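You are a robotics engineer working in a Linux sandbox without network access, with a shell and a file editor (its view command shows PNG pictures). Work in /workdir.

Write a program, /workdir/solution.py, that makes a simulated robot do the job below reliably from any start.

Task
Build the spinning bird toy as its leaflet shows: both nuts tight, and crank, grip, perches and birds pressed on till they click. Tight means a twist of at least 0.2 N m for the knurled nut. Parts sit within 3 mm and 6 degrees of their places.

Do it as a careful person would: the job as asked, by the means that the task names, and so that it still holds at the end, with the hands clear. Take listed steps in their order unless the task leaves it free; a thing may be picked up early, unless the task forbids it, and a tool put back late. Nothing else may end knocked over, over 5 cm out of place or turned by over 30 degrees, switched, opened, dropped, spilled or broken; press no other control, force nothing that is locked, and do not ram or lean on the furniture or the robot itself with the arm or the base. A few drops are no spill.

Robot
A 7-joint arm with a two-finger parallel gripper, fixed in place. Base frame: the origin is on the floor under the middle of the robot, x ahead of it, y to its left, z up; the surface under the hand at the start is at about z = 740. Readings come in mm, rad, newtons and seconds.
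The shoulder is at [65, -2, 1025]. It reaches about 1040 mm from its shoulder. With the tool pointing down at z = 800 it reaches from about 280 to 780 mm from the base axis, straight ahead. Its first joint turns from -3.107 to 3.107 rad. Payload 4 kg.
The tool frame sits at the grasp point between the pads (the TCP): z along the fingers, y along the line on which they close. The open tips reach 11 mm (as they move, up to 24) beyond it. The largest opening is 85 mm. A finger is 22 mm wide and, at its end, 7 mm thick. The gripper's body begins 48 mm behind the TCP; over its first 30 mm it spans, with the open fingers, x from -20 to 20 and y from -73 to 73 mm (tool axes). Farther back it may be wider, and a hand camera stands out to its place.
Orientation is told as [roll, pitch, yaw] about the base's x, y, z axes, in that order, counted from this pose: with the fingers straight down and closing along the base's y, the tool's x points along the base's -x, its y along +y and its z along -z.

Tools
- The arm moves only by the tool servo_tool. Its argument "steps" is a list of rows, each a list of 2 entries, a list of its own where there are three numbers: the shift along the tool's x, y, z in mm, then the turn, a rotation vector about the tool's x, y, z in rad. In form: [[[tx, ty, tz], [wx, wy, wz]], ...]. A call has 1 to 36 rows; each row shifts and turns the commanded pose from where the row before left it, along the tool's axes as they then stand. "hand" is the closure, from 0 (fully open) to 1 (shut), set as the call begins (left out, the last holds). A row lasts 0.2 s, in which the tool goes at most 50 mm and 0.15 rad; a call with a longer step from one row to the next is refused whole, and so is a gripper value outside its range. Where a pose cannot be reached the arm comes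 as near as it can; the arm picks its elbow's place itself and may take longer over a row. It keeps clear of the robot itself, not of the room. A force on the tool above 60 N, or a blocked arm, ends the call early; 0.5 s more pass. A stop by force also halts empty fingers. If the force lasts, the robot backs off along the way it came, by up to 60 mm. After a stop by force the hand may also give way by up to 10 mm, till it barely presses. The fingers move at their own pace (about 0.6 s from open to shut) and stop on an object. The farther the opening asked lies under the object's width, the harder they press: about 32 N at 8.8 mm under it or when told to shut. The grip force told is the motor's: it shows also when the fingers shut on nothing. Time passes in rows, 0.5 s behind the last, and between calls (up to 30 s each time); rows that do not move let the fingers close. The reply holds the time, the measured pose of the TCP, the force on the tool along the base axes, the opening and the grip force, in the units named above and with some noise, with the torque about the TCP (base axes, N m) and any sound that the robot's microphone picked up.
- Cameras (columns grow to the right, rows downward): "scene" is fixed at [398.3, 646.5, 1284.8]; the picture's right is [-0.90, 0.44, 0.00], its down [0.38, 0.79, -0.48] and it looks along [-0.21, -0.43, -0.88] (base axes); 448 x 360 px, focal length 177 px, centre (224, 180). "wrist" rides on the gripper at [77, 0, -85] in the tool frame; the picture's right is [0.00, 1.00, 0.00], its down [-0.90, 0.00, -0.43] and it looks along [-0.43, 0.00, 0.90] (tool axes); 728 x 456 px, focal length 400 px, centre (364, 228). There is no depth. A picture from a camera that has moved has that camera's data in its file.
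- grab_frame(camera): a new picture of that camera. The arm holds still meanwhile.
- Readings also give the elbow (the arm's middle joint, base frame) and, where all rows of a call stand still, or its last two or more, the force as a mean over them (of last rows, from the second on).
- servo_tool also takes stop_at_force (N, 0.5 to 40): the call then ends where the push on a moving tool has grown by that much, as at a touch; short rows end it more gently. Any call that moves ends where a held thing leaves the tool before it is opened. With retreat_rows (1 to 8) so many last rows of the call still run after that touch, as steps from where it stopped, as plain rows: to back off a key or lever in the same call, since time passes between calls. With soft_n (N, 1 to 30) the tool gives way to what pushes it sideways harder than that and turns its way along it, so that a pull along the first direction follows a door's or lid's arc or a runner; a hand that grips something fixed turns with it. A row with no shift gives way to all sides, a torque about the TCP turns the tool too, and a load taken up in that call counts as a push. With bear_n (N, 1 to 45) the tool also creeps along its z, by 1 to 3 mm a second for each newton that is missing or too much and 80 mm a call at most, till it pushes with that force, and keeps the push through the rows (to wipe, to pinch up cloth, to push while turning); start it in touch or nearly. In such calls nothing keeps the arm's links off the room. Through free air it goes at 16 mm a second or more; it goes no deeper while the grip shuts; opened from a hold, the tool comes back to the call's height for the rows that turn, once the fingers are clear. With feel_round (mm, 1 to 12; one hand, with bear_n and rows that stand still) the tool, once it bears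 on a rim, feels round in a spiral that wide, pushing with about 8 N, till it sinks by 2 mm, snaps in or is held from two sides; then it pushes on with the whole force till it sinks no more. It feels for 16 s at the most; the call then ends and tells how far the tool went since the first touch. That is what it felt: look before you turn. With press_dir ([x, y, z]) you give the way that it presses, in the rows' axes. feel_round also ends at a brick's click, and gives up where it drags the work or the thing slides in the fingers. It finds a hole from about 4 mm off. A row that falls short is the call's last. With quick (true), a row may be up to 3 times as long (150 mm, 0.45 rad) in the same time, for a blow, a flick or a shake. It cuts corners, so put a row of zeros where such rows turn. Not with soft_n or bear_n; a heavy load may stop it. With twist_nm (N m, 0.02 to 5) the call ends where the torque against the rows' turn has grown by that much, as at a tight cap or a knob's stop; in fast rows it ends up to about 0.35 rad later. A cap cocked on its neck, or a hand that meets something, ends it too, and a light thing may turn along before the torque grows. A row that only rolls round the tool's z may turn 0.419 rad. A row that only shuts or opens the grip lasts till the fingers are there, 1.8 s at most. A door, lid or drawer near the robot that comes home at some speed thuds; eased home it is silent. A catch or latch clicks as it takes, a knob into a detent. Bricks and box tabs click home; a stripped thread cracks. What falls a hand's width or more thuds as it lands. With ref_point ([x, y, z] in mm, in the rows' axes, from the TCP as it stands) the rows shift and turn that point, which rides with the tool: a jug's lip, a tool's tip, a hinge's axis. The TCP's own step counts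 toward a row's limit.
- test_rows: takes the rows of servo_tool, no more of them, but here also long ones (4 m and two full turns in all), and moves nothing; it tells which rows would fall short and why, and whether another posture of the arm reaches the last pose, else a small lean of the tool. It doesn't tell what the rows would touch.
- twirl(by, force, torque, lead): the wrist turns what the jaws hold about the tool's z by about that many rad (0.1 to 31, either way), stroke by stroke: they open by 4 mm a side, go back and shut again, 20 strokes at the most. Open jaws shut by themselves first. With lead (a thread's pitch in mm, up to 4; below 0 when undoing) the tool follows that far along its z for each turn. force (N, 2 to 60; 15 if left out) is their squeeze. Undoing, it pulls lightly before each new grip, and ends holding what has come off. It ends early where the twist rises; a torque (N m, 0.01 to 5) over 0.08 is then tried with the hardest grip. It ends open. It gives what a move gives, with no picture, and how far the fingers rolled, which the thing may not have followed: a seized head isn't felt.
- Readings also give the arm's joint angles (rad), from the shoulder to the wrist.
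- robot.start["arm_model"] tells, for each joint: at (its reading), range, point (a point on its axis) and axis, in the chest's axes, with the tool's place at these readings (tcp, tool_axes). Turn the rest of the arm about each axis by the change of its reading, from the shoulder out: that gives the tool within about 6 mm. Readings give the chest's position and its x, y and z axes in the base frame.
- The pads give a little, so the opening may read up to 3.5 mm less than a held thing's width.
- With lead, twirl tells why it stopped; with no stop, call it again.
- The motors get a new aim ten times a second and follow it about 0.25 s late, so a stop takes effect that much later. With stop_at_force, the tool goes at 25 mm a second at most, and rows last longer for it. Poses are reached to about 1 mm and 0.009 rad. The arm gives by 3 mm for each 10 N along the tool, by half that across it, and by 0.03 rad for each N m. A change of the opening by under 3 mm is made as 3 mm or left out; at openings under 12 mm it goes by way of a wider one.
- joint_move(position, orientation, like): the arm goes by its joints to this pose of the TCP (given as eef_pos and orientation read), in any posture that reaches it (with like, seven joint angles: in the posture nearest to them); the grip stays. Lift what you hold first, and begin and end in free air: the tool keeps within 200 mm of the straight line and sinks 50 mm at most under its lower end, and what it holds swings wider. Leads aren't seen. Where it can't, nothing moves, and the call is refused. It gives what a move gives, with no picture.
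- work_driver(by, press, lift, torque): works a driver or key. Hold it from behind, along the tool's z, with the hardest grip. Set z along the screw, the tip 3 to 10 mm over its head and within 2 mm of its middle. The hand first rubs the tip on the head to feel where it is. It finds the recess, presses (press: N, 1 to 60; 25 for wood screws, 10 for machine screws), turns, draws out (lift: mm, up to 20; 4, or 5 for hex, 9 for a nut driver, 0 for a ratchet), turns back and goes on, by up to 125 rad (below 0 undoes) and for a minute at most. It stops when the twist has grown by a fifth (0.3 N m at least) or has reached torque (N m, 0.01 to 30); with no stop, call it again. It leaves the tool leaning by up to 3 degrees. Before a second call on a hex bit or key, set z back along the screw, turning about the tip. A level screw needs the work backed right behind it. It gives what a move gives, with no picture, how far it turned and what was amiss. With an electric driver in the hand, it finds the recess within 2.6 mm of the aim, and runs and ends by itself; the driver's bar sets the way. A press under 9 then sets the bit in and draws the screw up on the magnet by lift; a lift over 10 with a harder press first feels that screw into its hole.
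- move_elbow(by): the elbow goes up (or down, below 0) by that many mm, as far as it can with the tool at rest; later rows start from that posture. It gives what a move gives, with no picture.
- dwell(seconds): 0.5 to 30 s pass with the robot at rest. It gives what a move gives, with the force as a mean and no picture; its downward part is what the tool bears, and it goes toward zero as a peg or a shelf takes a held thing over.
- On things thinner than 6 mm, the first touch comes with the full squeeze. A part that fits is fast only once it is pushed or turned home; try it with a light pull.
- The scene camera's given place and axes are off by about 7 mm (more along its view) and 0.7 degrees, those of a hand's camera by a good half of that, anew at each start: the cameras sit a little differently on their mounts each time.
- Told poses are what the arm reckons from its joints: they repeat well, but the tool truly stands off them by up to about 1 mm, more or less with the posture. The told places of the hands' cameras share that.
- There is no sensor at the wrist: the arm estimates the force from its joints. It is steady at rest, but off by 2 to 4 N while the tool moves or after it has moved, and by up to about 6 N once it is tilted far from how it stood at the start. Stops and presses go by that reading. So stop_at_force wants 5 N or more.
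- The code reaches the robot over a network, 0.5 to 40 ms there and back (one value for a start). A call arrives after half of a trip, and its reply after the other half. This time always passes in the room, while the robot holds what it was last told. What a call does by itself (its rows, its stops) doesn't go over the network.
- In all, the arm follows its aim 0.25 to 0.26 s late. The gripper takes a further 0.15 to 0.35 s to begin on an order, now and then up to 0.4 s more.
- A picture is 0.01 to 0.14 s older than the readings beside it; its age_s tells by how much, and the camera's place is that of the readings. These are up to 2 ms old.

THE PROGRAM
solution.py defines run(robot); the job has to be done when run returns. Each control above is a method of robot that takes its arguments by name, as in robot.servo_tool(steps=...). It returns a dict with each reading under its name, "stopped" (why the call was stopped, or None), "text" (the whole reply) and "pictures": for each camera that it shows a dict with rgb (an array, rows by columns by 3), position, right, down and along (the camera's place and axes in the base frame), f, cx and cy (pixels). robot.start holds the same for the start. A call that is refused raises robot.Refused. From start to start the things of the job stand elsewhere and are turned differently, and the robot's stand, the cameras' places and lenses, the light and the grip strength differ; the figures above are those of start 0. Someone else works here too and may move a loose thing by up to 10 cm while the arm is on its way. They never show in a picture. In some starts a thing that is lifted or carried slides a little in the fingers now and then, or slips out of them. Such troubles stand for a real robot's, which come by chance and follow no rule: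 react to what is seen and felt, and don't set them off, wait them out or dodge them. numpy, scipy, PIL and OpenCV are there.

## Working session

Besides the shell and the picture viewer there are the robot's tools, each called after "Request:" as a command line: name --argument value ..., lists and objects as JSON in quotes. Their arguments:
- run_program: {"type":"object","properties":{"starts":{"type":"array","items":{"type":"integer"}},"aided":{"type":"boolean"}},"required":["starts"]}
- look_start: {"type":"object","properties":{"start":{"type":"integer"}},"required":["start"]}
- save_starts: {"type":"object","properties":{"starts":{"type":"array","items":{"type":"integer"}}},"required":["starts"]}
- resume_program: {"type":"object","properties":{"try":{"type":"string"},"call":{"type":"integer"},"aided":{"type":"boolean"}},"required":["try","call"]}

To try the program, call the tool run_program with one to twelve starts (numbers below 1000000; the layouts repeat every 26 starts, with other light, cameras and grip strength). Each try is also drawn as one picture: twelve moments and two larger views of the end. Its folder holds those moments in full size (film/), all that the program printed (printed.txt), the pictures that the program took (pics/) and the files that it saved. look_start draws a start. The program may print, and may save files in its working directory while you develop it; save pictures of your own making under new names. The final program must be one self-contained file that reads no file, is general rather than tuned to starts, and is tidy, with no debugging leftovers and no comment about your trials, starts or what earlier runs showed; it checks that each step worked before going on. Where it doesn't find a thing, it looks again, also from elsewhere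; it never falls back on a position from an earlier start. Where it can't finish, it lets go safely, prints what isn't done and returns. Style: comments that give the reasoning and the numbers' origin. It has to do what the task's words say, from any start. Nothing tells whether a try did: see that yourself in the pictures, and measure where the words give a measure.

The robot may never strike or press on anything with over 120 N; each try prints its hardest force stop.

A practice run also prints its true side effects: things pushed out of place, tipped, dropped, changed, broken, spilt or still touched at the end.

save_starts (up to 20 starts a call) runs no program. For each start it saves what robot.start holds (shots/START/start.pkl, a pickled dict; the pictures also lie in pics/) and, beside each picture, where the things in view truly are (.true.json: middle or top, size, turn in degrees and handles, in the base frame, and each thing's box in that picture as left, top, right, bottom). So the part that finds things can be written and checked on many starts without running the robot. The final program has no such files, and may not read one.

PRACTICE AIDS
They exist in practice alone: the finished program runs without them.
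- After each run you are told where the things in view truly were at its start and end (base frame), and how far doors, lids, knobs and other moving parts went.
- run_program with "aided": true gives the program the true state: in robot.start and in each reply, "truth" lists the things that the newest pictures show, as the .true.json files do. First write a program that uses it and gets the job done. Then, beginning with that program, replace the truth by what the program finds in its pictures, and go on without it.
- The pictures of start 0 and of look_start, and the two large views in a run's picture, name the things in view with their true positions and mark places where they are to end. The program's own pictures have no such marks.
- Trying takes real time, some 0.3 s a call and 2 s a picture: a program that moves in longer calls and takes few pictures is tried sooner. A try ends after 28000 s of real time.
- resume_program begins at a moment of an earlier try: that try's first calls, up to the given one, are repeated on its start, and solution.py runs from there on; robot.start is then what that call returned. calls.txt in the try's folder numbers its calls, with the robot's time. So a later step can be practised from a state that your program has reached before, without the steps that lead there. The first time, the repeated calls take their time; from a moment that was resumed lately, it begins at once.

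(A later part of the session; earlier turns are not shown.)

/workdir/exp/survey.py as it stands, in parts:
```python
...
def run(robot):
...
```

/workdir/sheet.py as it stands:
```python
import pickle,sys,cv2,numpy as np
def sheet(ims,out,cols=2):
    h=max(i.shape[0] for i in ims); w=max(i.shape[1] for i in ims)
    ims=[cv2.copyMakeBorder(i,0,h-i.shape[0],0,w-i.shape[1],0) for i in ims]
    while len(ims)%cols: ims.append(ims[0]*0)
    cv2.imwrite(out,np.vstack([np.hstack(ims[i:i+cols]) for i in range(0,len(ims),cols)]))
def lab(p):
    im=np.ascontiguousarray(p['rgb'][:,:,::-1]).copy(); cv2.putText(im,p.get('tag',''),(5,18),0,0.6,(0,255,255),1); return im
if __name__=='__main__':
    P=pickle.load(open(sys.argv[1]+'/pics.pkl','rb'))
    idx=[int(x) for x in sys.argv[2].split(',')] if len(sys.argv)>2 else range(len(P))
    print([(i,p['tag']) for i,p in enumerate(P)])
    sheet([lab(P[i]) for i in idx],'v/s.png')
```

Request:
run_program --starts '[104,106,112,113,114,118,121,123,128,116]' --aided true

```text
start 104: the program ran to its end; ended at 177 s after 192 calls; force stops 0; side effects: none; picture: runs/010_start104/film.png
truly, at the start (base frame, mm): toy base middle [590.0, 301.0, 778.0], turned -78.0 degrees; green gear middle [419.0, 562.0, 767.0], turned 93.0 degrees; red gear middle [507.0, 485.0, 765.0], turned 142.0 degrees; yellow gear middle [222.0, 412.0, 768.0], turned 48.0 degrees; blue gear middle [340.0, 305.0, 768.0], turned -156.0 degrees; gear bridge middle [478.0, 139.0, 761.0], turned -45.0 degrees; knurled nut middle [200.0, 482.0, 751.0], turned 72.0 degrees; knurled nut middle [255.0, 350.0, 757.0], turned -168.0 degrees; green crank middle [521.0, 23.0, 758.0], turned 95.0 degrees; crank grip middle [632.0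, 68.0, 758.0], turned 74.0 degrees; red perch middle [764.0, 128.0, 805.0], turned -45.0 degrees; red bird middle [878.0, 53.0, 759.0], turned -11.0 degrees; yellow perch middle [711.0, 75.0, 787.0], turned -45.0 degrees; yellow bird middle [747.0, 204.0, 759.0], turned -11.0 degrees; blue perch middle [700.0, 33.0, 757.0], turned 65.0 degrees; blue bird middle [621.0, 24.0, 759.0], turned -36.0 degrees
truly, at the end (base frame, mm): toy base middle [590.0, 301.0, 778.0], turned -78.0 degrees; green gear middle [419.0, 562.0, 767.0], turned 93.0 degrees; red gear middle [507.0, 485.0, 765.0], turned 142.0 degrees; yellow gear middle [222.0, 412.0, 768.0], turned 48.0 degrees; blue gear middle [340.0, 305.0, 768.0], turned -156.0 degrees; gear bridge middle [478.0, 139.0, 761.0], turned -45.0 degrees; knurled nut middle [200.0, 482.0, 751.0], turned 72.0 degrees; knurled nut middle [255.0, 350.0, 757.0], turned -168.0 degrees; red perch middle [764.0, 128.0, 805.0], turned -45.0 degrees; red bird middle [878.0, 53.0, 759.0], turned -11.0 degrees; yellow perch middle [711.0, 75.0, 787.0], turned -45.0 degrees; yellow bird middle [747.0, 204.0, 759.0], turned -11.0 degrees; grey work board middle [538.0, 199.0, 751.0], turned -45.0 degrees
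ring 15.3 [ 0.06 -0.16 -0.98  2.03 -0.45  0.55  0.45]
survey 35.2 [ 0.07  0.93 -0.16  0.78  0.59  1.18 -1.08]
calib 54.0 [-0.15  0.69 -0.77  1.91  0.99  0.31  1.35]
all 177.0 [ 1.54  0.93  0.23  1.62  0.49  1.13 -2.74] 200.5780725479126 12.850473751
{'grey work board': ([538.0, 199.0, 751.0], -45.0), 'bird toy leaflet': ([783.0, 445.0, 873.0], -49.0)}

start 106: the program ran to its end; ended at 172 s after 192 calls; force stops 0; side effects: none; picture: runs/010_start106/film.png
truly, at the start (base frame, mm): toy base middle [703.0, 246.0, 776.0], turned -130.0 degrees; green gear middle [239.0, 400.0, 768.0], turned 106.0 degrees; red gear middle [483.0, 361.0, 768.0], turned -100.0 degrees; yellow gear middle [431.0, 598.0, 768.0], turned -129.0 degrees; blue gear middle [327.0, 523.0, 768.0], turned -86.0 degrees; gear bridge middle [549.0, 139.0, 761.0], turned -45.0 degrees; knurled nut middle [552.0, 502.0, 751.0], turned 130.0 degrees; knurled nut middle [538.0, 554.0, 747.0], turned 37.0 degrees; green crank middle [445.0, 124.0, 757.0], turned 57.0 degrees; crank grip middle [763.0, 48.0, 758.0], turned 153.0 degrees; red perch middle [835.0, 128.0, 805.0], turned -45.0 degrees; red bird middle [631.0, -78.0, 751.0], turned -31.0 degrees; yellow perch middle [782.0, 75.0, 787.0], turned -45.0 degrees; yellow bird middle [772.0, -152.0, 759.0], turned -17.0 degrees; blue perch middle [918.0, -19.0, 757.0], turned -85.0 degrees; blue bird middle [557.0, 66.0, 759.0], turned -51.0 degrees
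truly, at the end (base frame, mm): toy base middle [703.0, 246.0, 776.0], turned -130.0 degrees; green gear middle [239.0, 400.0, 768.0], turned 106.0 degrees; red gear middle [483.0, 361.0, 768.0], turned -100.0 degrees; yellow gear middle [431.0, 598.0, 768.0], turned -129.0 degrees; blue gear middle [327.0, 523.0, 768.0], turned -86.0 degrees; gear bridge middle [549.0, 139.0, 761.0], turned -45.0 degrees; knurled nut middle [552.0, 502.0, 751.0], turned 130.0 degrees; knurled nut middle [538.0, 554.0, 747.0], turned 37.0 degrees; red perch middle [835.0, 128.0, 805.0], turned -45.0 degrees; yellow perch middle [782.0, 75.0, 787.0], turned -45.0 degrees; grey work board middle [609.0, 199.0, 751.0], turned -45.0 degrees; folded blue shorts middle [83.0, 712.0, 764.0], turned -44.0 degrees
ring 15.0 [ 0.08 -0.17 -0.95  2.03 -0.45  0.55  0.45]
survey 34.6 [ 0.26  0.97  0.02  0.91  0.81  0.97 -1.41]
calib 53.4 [-0.33  0.93 -0.94  1.57  0.85  0.56  1.76]
all 172.1 [-0.04  1.04 -0.83  1.93 -0.14  0.59  1.67] 192.0028796195984 12.40313694
{'grey work board': ([609.0, 199.0, 751.0], -45.0), 'bird toy leaflet': ([872.0, 455.0, 873.0], -45.0)}

start 112: the program ran to its end; ended at 190 s after 192 calls; force stops 0; side effects: none; picture: runs/010_start112/film.png
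truly, at the start (base frame, mm): toy base middle [675.0, 334.0, 778.0], turned -72.0 degrees; green gear middle [248.0, 487.0, 768.0], turned -165.0 degrees; red gear middle [329.0, 341.0, 768.0], turned 50.0 degrees; yellow gear middle [492.0, 588.0, 764.0], turned 104.0 degrees; blue gear middle [395.0, 389.0, 768.0], turned -122.0 degrees; gear bridge middle [497.0, 195.0, 761.0], turned -45.0 degrees; knurled nut middle [464.0, 348.0, 757.0], turned -113.0 degrees; knurled nut middle [402.0, 632.0, 757.0], turned -128.0 degrees; green crank middle [593.0, 183.0, 758.0], turned -146.0 degrees; crank grip middle [839.0, 120.0, 758.0], turned 39.0 degrees; red perch middle [784.0, 184.0, 805.0], turned -45.0 degrees; red bird middle [654.0, -86.0, 756.0], turned 146.0 degrees; yellow perch middle [730.0, 131.0, 787.0], turned -45.0 degrees; yellow bird middle [585.0, 33.0, 759.0], turned 151.0 degrees; blue perch middle [738.0, -83.0, 757.0], turned 35.0 degrees; blue bird middle [727.0, -26.0, 759.0], turned -69.0 degrees
truly, at the end (base frame, mm): toy base middle [675.0, 334.0, 778.0], turned -72.0 degrees; green gear middle [248.0, 487.0, 768.0], turned -165.0 degrees; red gear middle [329.0, 341.0, 768.0], turned 50.0 degrees; yellow gear middle [492.0, 588.0, 764.0], turned 104.0 degrees; blue gear middle [395.0, 389.0, 768.0], turned -122.0 degrees; gear bridge middle [497.0, 195.0, 761.0], turned -45.0 degrees; knurled nut middle [464.0, 348.0, 757.0], turned -113.0 degrees; knurled nut middle [402.0, 632.0, 757.0], turned -128.0 degrees; green crank middle [593.0, 183.0, 758.0], turned -146.0 degrees; red perch middle [784.0, 184.0, 805.0], turned -45.0 degrees; red bird middle [654.0, -86.0, 756.0], turned 146.0 degrees; yellow perch middle [730.0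, 131.0, 787.0], turned -45.0 degrees; yellow bird middle [585.0, 33.0, 759.0], turned 151.0 degrees; blue bird middle [727.0, -26.0, 759.0], turned -69.0 degrees; grey work board middle [558.0, 255.0, 751.0], turned -45.0 degrees
ring 16.0 [ 0.07 -0.15 -0.99  2.03 -0.42  0.54  0.42]
survey 36.6 [ 0.34  0.9  -0.05  1.08  0.92  1.01 -1.6 ]
calib 56.4 [-0.12  0.89 -0.86  1.59  0.95  0.52  1.5 ]
all 190.2 [-1.07  1.08 -0.9   2.14  0.12 -0.03  1.02] 202.7109034061432 12.568640995
{'grey work board': ([558.0, 255.0, 751.0], -45.0), 'bird toy leaflet': ([842.0, 476.0, 873.0], -44.0)}

start 113: the program crashed; ended at 15 s after 12 calls; force stops 0; side effects: none; picture: runs/010_start113/film.png
truly, at the start (base frame, mm): toy base middle [535.0, 337.0, 778.0], turned -45.0 degrees; green gear middle [133.0, 516.0, 768.0], turned -63.0 degrees; red gear middle [313.0, 398.0, 768.0], turned -142.0 degrees; yellow gear middle [274.0, 667.0, 768.0], turned -76.0 degrees; blue gear middle [306.0, 528.0, 768.0], turned -97.0 degrees; gear bridge middle [443.0, 245.0, 761.0], turned -45.0 degrees; knurled nut middle [426.0, 643.0, 747.0], turned -139.0 degrees; knurled nut middle [503.0, 498.0, 757.0], turned 56.0 degrees; green crank middle [741.0, 290.0, 758.0], turned -150.0 degrees; crank grip middle [377.0, 166.0, 752.0], turned -137.0 degrees; red perch middle [729.0, 234.0, 805.0], turned -45.0 degrees; red bird middle [902.0, 190.0, 749.0], turned -103.0 degrees; yellow perch middle [676.0, 181.0, 787.0], turned -45.0 degrees; yellow bird middle [785.0, 34.0, 759.0], turned 126.0 degrees; blue perch middle [684.0, 251.0, 757.0], turned -46.0 degrees; blue bird middle [743.0, -43.0, 759.0], turned -84.0 degrees
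truly, at the end (base frame, mm): toy base middle [535.0, 337.0, 778.0], turned -45.0 degrees; green gear middle [133.0, 516.0, 768.0], turned -63.0 degrees; red gear middle [313.0, 398.0, 768.0], turned -142.0 degrees; yellow gear middle [274.0, 667.0, 768.0], turned -76.0 degrees; blue gear middle [306.0, 528.0, 768.0], turned -97.0 degrees; gear bridge middle [443.0, 245.0, 761.0], turned -45.0 degrees; knurled nut middle [426.0, 643.0, 747.0], turned -139.0 degrees; knurled nut middle [503.0, 498.0, 757.0], turned 56.0 degrees; green crank middle [741.0, 290.0, 758.0], turned -150.0 degrees; red perch middle [729.0, 234.0, 805.0], turned -45.0 degrees; red bird middle [902.0, 190.0, 749.0], turned -103.0 degrees; yellow perch middle [676.0, 181.0, 787.0], turned -45.0 degrees; yellow bird middle [785.0, 34.0, 759.0], turned 126.0 degrees; blue perch middle [684.0, 251.0, 757.0], turned -46.0 degrees; blue bird middle [743.0, -43.0, 759.0], turned -84.0 degrees
ring 14.7 [ 0.06 -0.16 -0.98  2.03 -0.45  0.55  0.45]
Traceback (most recent call last):
  File "solution.py", line 446, in run
    if length(carry(B,[440,0,0])-arm.tool[:3,3])<length(carry(B,[-440,0,0])-arm.tool[:3,3]): us=us[::-1]
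              ~~~~~^^^^^^^^^^^^^
  File "solution.py", line 41, in carry
    return np.asarray(points, float) @ m[:3, :3].T + m[:3, 3]
                                       ~^^^^^^^^
TypeError: 'NoneType' object is not subscriptable

start 114: the program crashed; ended at 13 s after 12 calls; force stops 0; side effects: none; picture: runs/010_start114/film.png
truly, at the start (base frame, mm): toy base middle [570.0, 374.0, 778.0], turned -48.0 degrees; green gear middle [520.0, 644.0, 765.0], turned -163.0 degrees; red gear middle [281.0, 429.0, 768.0], turned 70.0 degrees; yellow gear middle [318.0, 667.0, 768.0], turned -158.0 degrees; blue gear middle [383.0, 477.0, 768.0], turned -50.0 degrees; gear bridge middle [474.0, 287.0, 761.0], turned -48.0 degrees; knurled nut middle [291.0, 580.0, 757.0], turned 26.0 degrees; knurled nut middle [521.0, 541.0, 757.0], turned 56.0 degrees; green crank middle [797.0, 315.0, 753.0], turned 123.0 degrees; crank grip middle [694.0, 178.0, 758.0], turned 14.0 degrees; red perch middle [759.0, 262.0, 805.0], turned -48.0 degrees; red bird middle [825.0, 106.0, 759.0], turned 118.0 degrees; yellow perch middle [704.0, 211.0, 787.0], turned -48.0 degrees; yellow bird middle [742.0, 36.0, 759.0], turned 144.0 degrees; blue perch middle [607.0, 442.0, 757.0], turned 79.0 degrees; blue bird middle [650.0, 402.0, 759.0], turned 96.0 degrees
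truly, at the end (base frame, mm): toy base middle [570.0, 374.0, 778.0], turned -48.0 degrees; green gear middle [520.0, 644.0, 765.0], turned -163.0 degrees; red gear middle [281.0, 429.0, 768.0], turned 70.0 degrees; yellow gear middle [318.0, 667.0, 768.0], turned -158.0 degrees; blue gear middle [383.0, 477.0, 768.0], turned -50.0 degrees; gear bridge middle [474.0, 287.0, 761.0], turned -48.0 degrees; knurled nut middle [291.0, 580.0, 757.0], turned 26.0 degrees; knurled nut middle [521.0, 541.0, 757.0], turned 56.0 degrees; green crank middle [797.0, 315.0, 753.0], turned 123.0 degrees; crank grip middle [694.0, 178.0, 758.0], turned 14.0 degrees; red perch middle [759.0, 262.0, 805.0], turned -48.0 degrees; red bird middle [825.0, 106.0, 759.0], turned 118.0 degrees; yellow perch middle [704.0, 211.0, 787.0], turned -48.0 degrees; yellow bird middle [742.0, 36.0, 759.0], turned 144.0 degrees; blue perch middle [607.0, 442.0, 757.0], turned 79.0 degrees; blue bird middle [650.0, 402.0, 759.0], turned 96.0 degrees
ring 13.4 [ 0.07 -0.15  0.6   2.06  0.23  0.52 -0.21]
Traceback (most recent call last):
  File "solution.py", line 446, in run
    if length(carry(B,[440,0,0])-arm.tool[:3,3])<length(carry(B,[-440,0,0])-arm.tool[:3,3]): us=us[::-1]
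              ~~~~~^^^^^^^^^^^^^
  File "solution.py", line 41, in carry
    return np.asarray(points, float) @ m[:3, :3].T + m[:3, 3]
                                       ~^^^^^^^^
TypeError: 'NoneType' object is not subscriptable

start 118: the program ran to its end; ended at 155 s after 183 calls; force stops 0; side effects: none; picture: runs/010_start118/film.png
truly, at the start (base frame, mm): toy base middle [597.0, 301.0, 778.0], turned -36.0 degrees; green gear middle [155.0, 507.0, 768.0], turned 63.0 degrees; red gear middle [267.0, 418.0, 768.0], turned 136.0 degrees; yellow gear middle [419.0, 405.0, 768.0], turned 55.0 degrees; blue gear middle [567.0, 539.0, 758.0], turned 102.0 degrees; gear bridge middle [465.0, 230.0, 761.0], turned -47.0 degrees; knurled nut middle [346.0, 608.0, 757.0], turned -129.0 degrees; knurled nut middle [282.0, 659.0, 751.0], turned 99.0 degrees; green crank middle [494.0, 57.0, 751.0], turned -54.0 degrees; crank grip middle [541.0, 224.0, 758.0], turned 100.0 degrees; red perch middle [751.0, 209.0, 805.0], turned -47.0 degrees; red bird middle [764.0, 1.0, 759.0], turned -74.0 degrees; yellow perch middle [696.0, 158.0, 787.0], turned -47.0 degrees; yellow bird middle [817.0, 239.0, 751.0], turned 138.0 degrees; blue perch middle [648.0, 66.0, 757.0], turned 40.0 degrees; blue bird middle [900.0, 142.0, 755.0], turned 96.0 degrees
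truly, at the end (base frame, mm): toy base middle [597.0, 301.0, 778.0], turned -36.0 degrees; green gear middle [155.0, 507.0, 768.0], turned 63.0 degrees; red gear middle [267.0, 418.0, 768.0], turned 136.0 degrees; yellow gear middle [419.0, 405.0, 768.0], turned 55.0 degrees; blue gear middle [567.0, 539.0, 758.0], turned 102.0 degrees; gear bridge middle [465.0, 230.0, 761.0], turned -47.0 degrees; green crank middle [494.0, 57.0, 751.0], turned -54.0 degrees; red perch middle [751.0, 209.0, 805.0], turned -47.0 degrees; red bird middle [764.0, 1.0, 759.0], turned -74.0 degrees; yellow perch middle [696.0, 158.0, 787.0], turned -47.0 degrees; yellow bird middle [817.0, 239.0, 751.0], turned 138.0 degrees; blue perch middle [648.0, 66.0, 757.0], turned 40.0 degrees; blue bird middle [900.0, 142.0, 755.0], turned 96.0 degrees; grey work board middle [527.0, 288.0, 751.0], turned -47.0 degrees
ring 13.3 [ 0.02 -0.13  0.57  2.07  0.19  0.5  -0.18]
survey 30.6 [ 1.67  0.8   0.54  0.94 -0.13  1.4  -2.06]
calib 48.3 [-0.57  1.31 -1.26  1.49  0.54  0.8   1.91]
no view yellow bird
no view yellow bird
no view yellow bird
all 155.3 [ 0.08  1.19  0.21  0.75 -0.7   0.93  0.3 ] 173.67249178886414 12.417404821
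{'grey work board': ([527.0, 288.0, 751.0], -47.0), 'bird toy leaflet': ([746.0, 576.0, 873.0], -47.0)}

start 121: the program ran to its end; ended at 205 s after 194 calls; force stops 0; side effects: none; picture: runs/010_start121/film.png
truly, at the start (base frame, mm): toy base middle [583.0, -246.0, 776.0], turned 3.0 degrees; green gear middle [435.0, 204.0, 766.0], turned -91.0 degrees; red gear middle [481.0, -59.0, 768.0], turned -96.0 degrees; yellow gear middle [349.0, 189.0, 768.0], turned -1.0 degrees; blue gear middle [629.0, 84.0, 768.0], turned 69.0 degrees; gear bridge middle [386.0, -240.0, 761.0], turned -90.0 degrees; knurled nut middle [467.0, 67.0, 757.0], turned -146.0 degrees; knurled nut middle [633.0, -120.0, 757.0], turned -76.0 degrees; green crank middle [629.0, -467.0, 758.0], turned -44.0 degrees; red perch middle [581.0, -450.0, 805.0], turned -90.0 degrees; red bird middle [389.0, -659.0, 759.0], turned -145.0 degrees; yellow perch middle [506.0, -450.0, 787.0], turned -90.0 degrees; yellow bird middle [647.0, -531.0, 752.0], turned 84.0 degrees; blue perch middle [387.0, -423.0, 757.0], turned 125.0 degrees; blue bird middle [646.0, -614.0, 753.0], turned -129.0 degrees
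truly, at the end (base frame, mm): toy base middle [583.0, -246.0, 776.0], turned 3.0 degrees; green gear middle [435.0, 204.0, 766.0], turned -91.0 degrees; red gear middle [481.0, -59.0, 768.0], turned -96.0 degrees; yellow gear middle [349.0, 189.0, 768.0], turned -1.0 degrees; blue gear middle [629.0, 84.0, 768.0], turned 69.0 degrees; gear bridge middle [386.0, -240.0, 761.0], turned -90.0 degrees; knurled nut middle [467.0, 67.0, 757.0], turned -146.0 degrees; knurled nut middle [633.0, -120.0, 757.0], turned -76.0 degrees; green crank middle [629.0, -467.0, 758.0], turned -44.0 degrees; red perch middle [581.0, -450.0, 805.0], turned -90.0 degrees; red bird middle [389.0, -659.0, 759.0], turned -145.0 degrees; yellow perch middle [506.0, -450.0, 787.0], turned -90.0 degrees; yellow bird middle [647.0, -531.0, 752.0], turned 84.0 degrees; blue perch middle [387.0, -423.0, 757.0], turned 125.0 degrees; blue bird middle [646.0, -614.0, 753.0], turned -129.0 degrees; grey work board middle [471.0, -240.0, 751.0], turned -90.0 degrees
ring 14.0 [ 0.08 -0.14  0.61  2.06  0.24  0.51 -0.22]
survey 28.5 [ 1.09  0.72  0.96  1.29 -0.32  1.47 -1.77]
calib 48.0 [-1.18  0.67 -0.73  1.94  0.49  0.26  2.04]
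all 205.0 [-0.19  1.23 -1.29  1.26  1.29  1.65 -1.01] 226.32117700576782 13.619170538
{'grey work board': ([471.0, -240.0, 751.0], -90.0), 'bird toy leaflet': ([841.0, -249.0, 873.0], -90.0)}

start 123: the program ran to its end; ended at 169 s after 192 calls; force stops 0; side effects: none; picture: runs/010_start123/film.png
truly, at the start (base frame, mm): toy base middle [622.0, 266.0, 776.0], turned -99.0 degrees; green gear middle [168.0, 469.0, 768.0], turned -128.0 degrees; red gear middle [285.0, 384.0, 768.0], turned -57.0 degrees; yellow gear middle [537.0, 436.0, 768.0], turned 104.0 degrees; blue gear middle [282.0, 504.0, 768.0], turned -27.0 degrees; gear bridge middle [451.0, 177.0, 761.0], turned -44.0 degrees; knurled nut middle [298.0, 593.0, 757.0], turned -64.0 degrees; knurled nut middle [498.0, 494.0, 749.0], turned 23.0 degrees; green crank middle [629.0, -6.0, 758.0], turned -30.0 degrees; red perch middle [737.0, 172.0, 805.0], turned -44.0 degrees; red bird middle [696.0, 66.0, 759.0], turned -137.0 degrees; yellow perch middle [685.0, 118.0, 787.0], turned -44.0 degrees; yellow bird middle [838.0, 109.0, 759.0], turned 51.0 degrees; blue perch middle [760.0, 140.0, 757.0], turned -114.0 degrees; blue bird middle [746.0, -86.0, 759.0], turned 175.0 degrees
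truly, at the end (base frame, mm): toy base middle [622.0, 266.0, 776.0], turned -99.0 degrees; green gear middle [168.0, 469.0, 768.0], turned -128.0 degrees; red gear middle [285.0, 384.0, 768.0], turned -57.0 degrees; yellow gear middle [537.0, 436.0, 768.0], turned 104.0 degrees; blue gear middle [282.0, 504.0, 768.0], turned -27.0 degrees; gear bridge middle [451.0, 177.0, 761.0], turned -44.0 degrees; knurled nut middle [298.0, 593.0, 757.0], turned -64.0 degrees; knurled nut middle [498.0, 494.0, 749.0], turned 23.0 degrees; red perch middle [737.0, 172.0, 805.0], turned -44.0 degrees; yellow perch middle [685.0, 118.0, 787.0], turned -44.0 degrees; yellow bird middle [859.0, 54.0, 759.0], turned 58.0 degrees; grey work board middle [509.0, 238.0, 751.0], turned -44.0 degrees; bird toy leaflet middle [784.0, 483.0, 873.0], turned -47.0 degrees
ring 14.4 [ 0.06 -0.16 -0.99  2.03 -0.42  0.54  0.42]
survey 34.5 [ 0.1   0.87 -0.24  0.89  0.68  1.18 -1.22]
calib 55.3 [-0.28  0.76 -0.85  1.85  0.94  0.36  1.51]
all 169.0 [ 0.56  0.8  -0.24  2.13 -0.16 -0.57  0.04] 190.14207768440247 12.417103508
{'grey work board': ([509.0, 238.0, 751.0], -44.0), 'bird toy leaflet': ([784.0, 483.0, 873.0], -47.0)}

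start 128: the program ran to its end; ended at 186 s after 192 calls; force stops 0; side effects: none; picture: runs/010_start128/film.png
truly, at the start (base frame, mm): toy base middle [580.0, -112.0, 778.0], turned 77.0 degrees; green gear middle [367.0, 288.0, 768.0], turned 128.0 degrees; red gear middle [494.0, 218.0, 768.0], turned -168.0 degrees; yellow gear middle [497.0, 343.0, 768.0], turned -118.0 degrees; blue gear middle [662.0, 111.0, 763.0], turned 65.0 degrees; gear bridge middle [386.0, -77.0, 761.0], turned -89.0 degrees; knurled nut middle [644.0, 209.0, 750.0], turned -147.0 degrees; knurled nut middle [341.0, 185.0, 757.0], turned -132.0 degrees; green crank middle [432.0, -198.0, 758.0], turned 92.0 degrees; crank grip middle [669.0, -381.0, 748.0], turned -62.0 degrees; red perch middle [584.0, -284.0, 805.0], turned -89.0 degrees; red bird middle [376.0, -387.0, 759.0], turned 43.0 degrees; yellow perch middle [509.0, -285.0, 787.0], turned -89.0 degrees; yellow bird middle [477.0, -453.0, 759.0], turned 79.0 degrees; blue perch middle [526.0, -460.0, 757.0], turned -39.0 degrees; blue bird middle [434.0, -98.0, 759.0], turned 66.0 degrees
truly, at the end (base frame, mm): toy base middle [580.0, -112.0, 778.0], turned 77.0 degrees; green gear middle [367.0, 288.0, 768.0], turned 128.0 degrees; red gear middle [494.0, 218.0, 768.0], turned -168.0 degrees; yellow gear middle [497.0, 343.0, 768.0], turned -118.0 degrees; blue gear middle [662.0, 111.0, 763.0], turned 65.0 degrees; gear bridge middle [386.0, -77.0, 761.0], turned -89.0 degrees; knurled nut middle [644.0, 209.0, 750.0], turned -147.0 degrees; knurled nut middle [341.0, 185.0, 757.0], turned -132.0 degrees; red perch middle [584.0, -284.0, 805.0], turned -89.0 degrees; yellow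 perch middle [509.0, -285.0, 787.0], turned -89.0 degrees; blue bird middle [434.0, -98.0, 759.0], turned 66.0 degrees; grey work board middle [471.0, -76.0, 751.0], turned -89.0 degrees; bird toy leaflet middle [842.0, -199.0, 873.0], turned -90.0 degrees
ring 15.5 [ 0.06 -0.16 -0.98  2.02 -0.44  0.55  0.44]
survey 36.8 [-0.79  0.78 -0.1   0.91  0.27  1.29 -0.9 ]
calib 57.6 [-1.51  1.26 -1.31  1.82  0.65  0.66  1.76]
all 185.8 [ 0.53  0.76  0.46  1.58 -0.44  0.63 -1.21] 199.79637503623962 12.556583245
{'grey work board': ([471.0, -76.0, 751.0], -89.0), 'bird toy leaflet': ([842.0, -199.0, 873.0], -90.0)}

start 116: the program ran to its end; ended at 170 s after 192 calls; force stops 0; side effects: none; picture: runs/010_start116/film.png
truly, at the start (base frame, mm): toy base middle [571.0, -221.0, 776.0], turned 41.0 degrees; green gear middle [353.0, 62.0, 768.0], turned -57.0 degrees; red gear middle [356.0, -66.0, 768.0], turned -34.0 degrees; yellow gear middle [556.0, 137.0, 768.0], turned -4.0 degrees; blue gear middle [517.0, -21.0, 768.0], turned 25.0 degrees; gear bridge middle [384.0, -275.0, 761.0], turned -90.0 degrees; knurled nut middle [610.0, 35.0, 757.0], turned 16.0 degrees; knurled nut middle [619.0, 98.0, 757.0], turned 32.0 degrees; green crank middle [314.0, -202.0, 758.0], turned 72.0 degrees; red perch middle [580.0, -484.0, 805.0], turned -90.0 degrees; yellow perch middle [505.0, -485.0, 787.0], turned -90.0 degrees; yellow bird middle [644.0, -404.0, 751.0], turned -53.0 degrees; blue perch middle [458.0, -372.0, 757.0], turned -121.0 degrees; blue bird middle [305.0, -517.0, 759.0], turned 30.0 degrees; grey work board middle [469.0, -275.0, 751.0], turned -90.0 degrees; bird toy leaflet middle [847.0, -333.0, 873.0], turned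 -88.0 degrees
truly, at the end (base frame, mm): toy base middle [571.0, -221.0, 776.0], turned 41.0 degrees; green gear middle [353.0, 62.0, 768.0], turned -57.0 degrees; red gear middle [356.0, -66.0, 768.0], turned -34.0 degrees; yellow gear middle [556.0, 137.0, 768.0], turned -4.0 degrees; blue gear middle [517.0, -21.0, 768.0], turned 25.0 degrees; gear bridge middle [384.0, -275.0, 761.0], turned -90.0 degrees; green crank middle [314.0, -202.0, 758.0], turned 72.0 degrees; red perch middle [580.0, -484.0, 805.0], turned -90.0 degrees; red bird middle [330.0, -655.0, 759.0], turned 111.0 degrees; yellow perch middle [505.0, -485.0, 787.0], turned -90.0 degrees; blue bird middle [305.0, -517.0, 759.0], turned 30.0 degrees; grey work board middle [469.0, -275.0, 751.0], turned -90.0 degrees
ring 15.0 [ 0.06 -0.16 -0.98  2.03 -0.44  0.54  0.45]
survey 35.0 [-0.77  0.92  0.17  0.78  0.23  1.06 -0.8 ]
calib 54.6 [-1.21  0.65 -0.8   2.04  0.76  0.22  1.74]
all 170.2 [-1.83  1.01 -0.62  1.75  0.3  -0.11  1.31] 190.47778749465942 12.481861042
{'grey work board': ([469.0, -275.0, 751.0], -90.0), 'bird toy leaflet': ([847.0, -333.0, 873.0], -88.0)}
```

```bash
cd /workdir
cat > ds.py <<'E'
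import pickle,glob,cv2,numpy as np
from sheet import sheet,lab
def load(run):
    f=glob.glob(f'/workdir/runs/*{run}/pics.pkl')[-1] if not run.endswith('.pkl') else run
    d=pickle.load(open(f,'rb'))
    for p in d['pics']: p['rgb']=cv2.imdecode(p['rgb'],1)
    return d
SETS=['009_start100']+[f'010_start{s}' for s in (104,106,112,118,121,123,128,116)]
E
python3 -c "
from ds import *
d=load('010_start118'); P=d['pics']
ims=[cv2.resize(lab(p),None,fx=.66,fy=.66,interpolation=cv2.INTER_AREA) for p in P[:15]]
sheet(ims,'v/s.png',3)
ims=[]
for s in SETS:
    P=load(s)['pics']
    for key in ('nut','grip','yellow bird'):
        l=[p for p in P if key in p['tag']]
        for p in l[::3] if key!='grip' else l[:2]:
            im=np.ascontiguousarray(p['rgb'][188-65:188+65,364-65:364+65,::-1]); cv2.putText(im,s[-3:],(2,12),0,0.4,(0,255,255),1); ims.append(im)
sheet(ims,'v/t.png',10)
"
```

```text
(no output)
```

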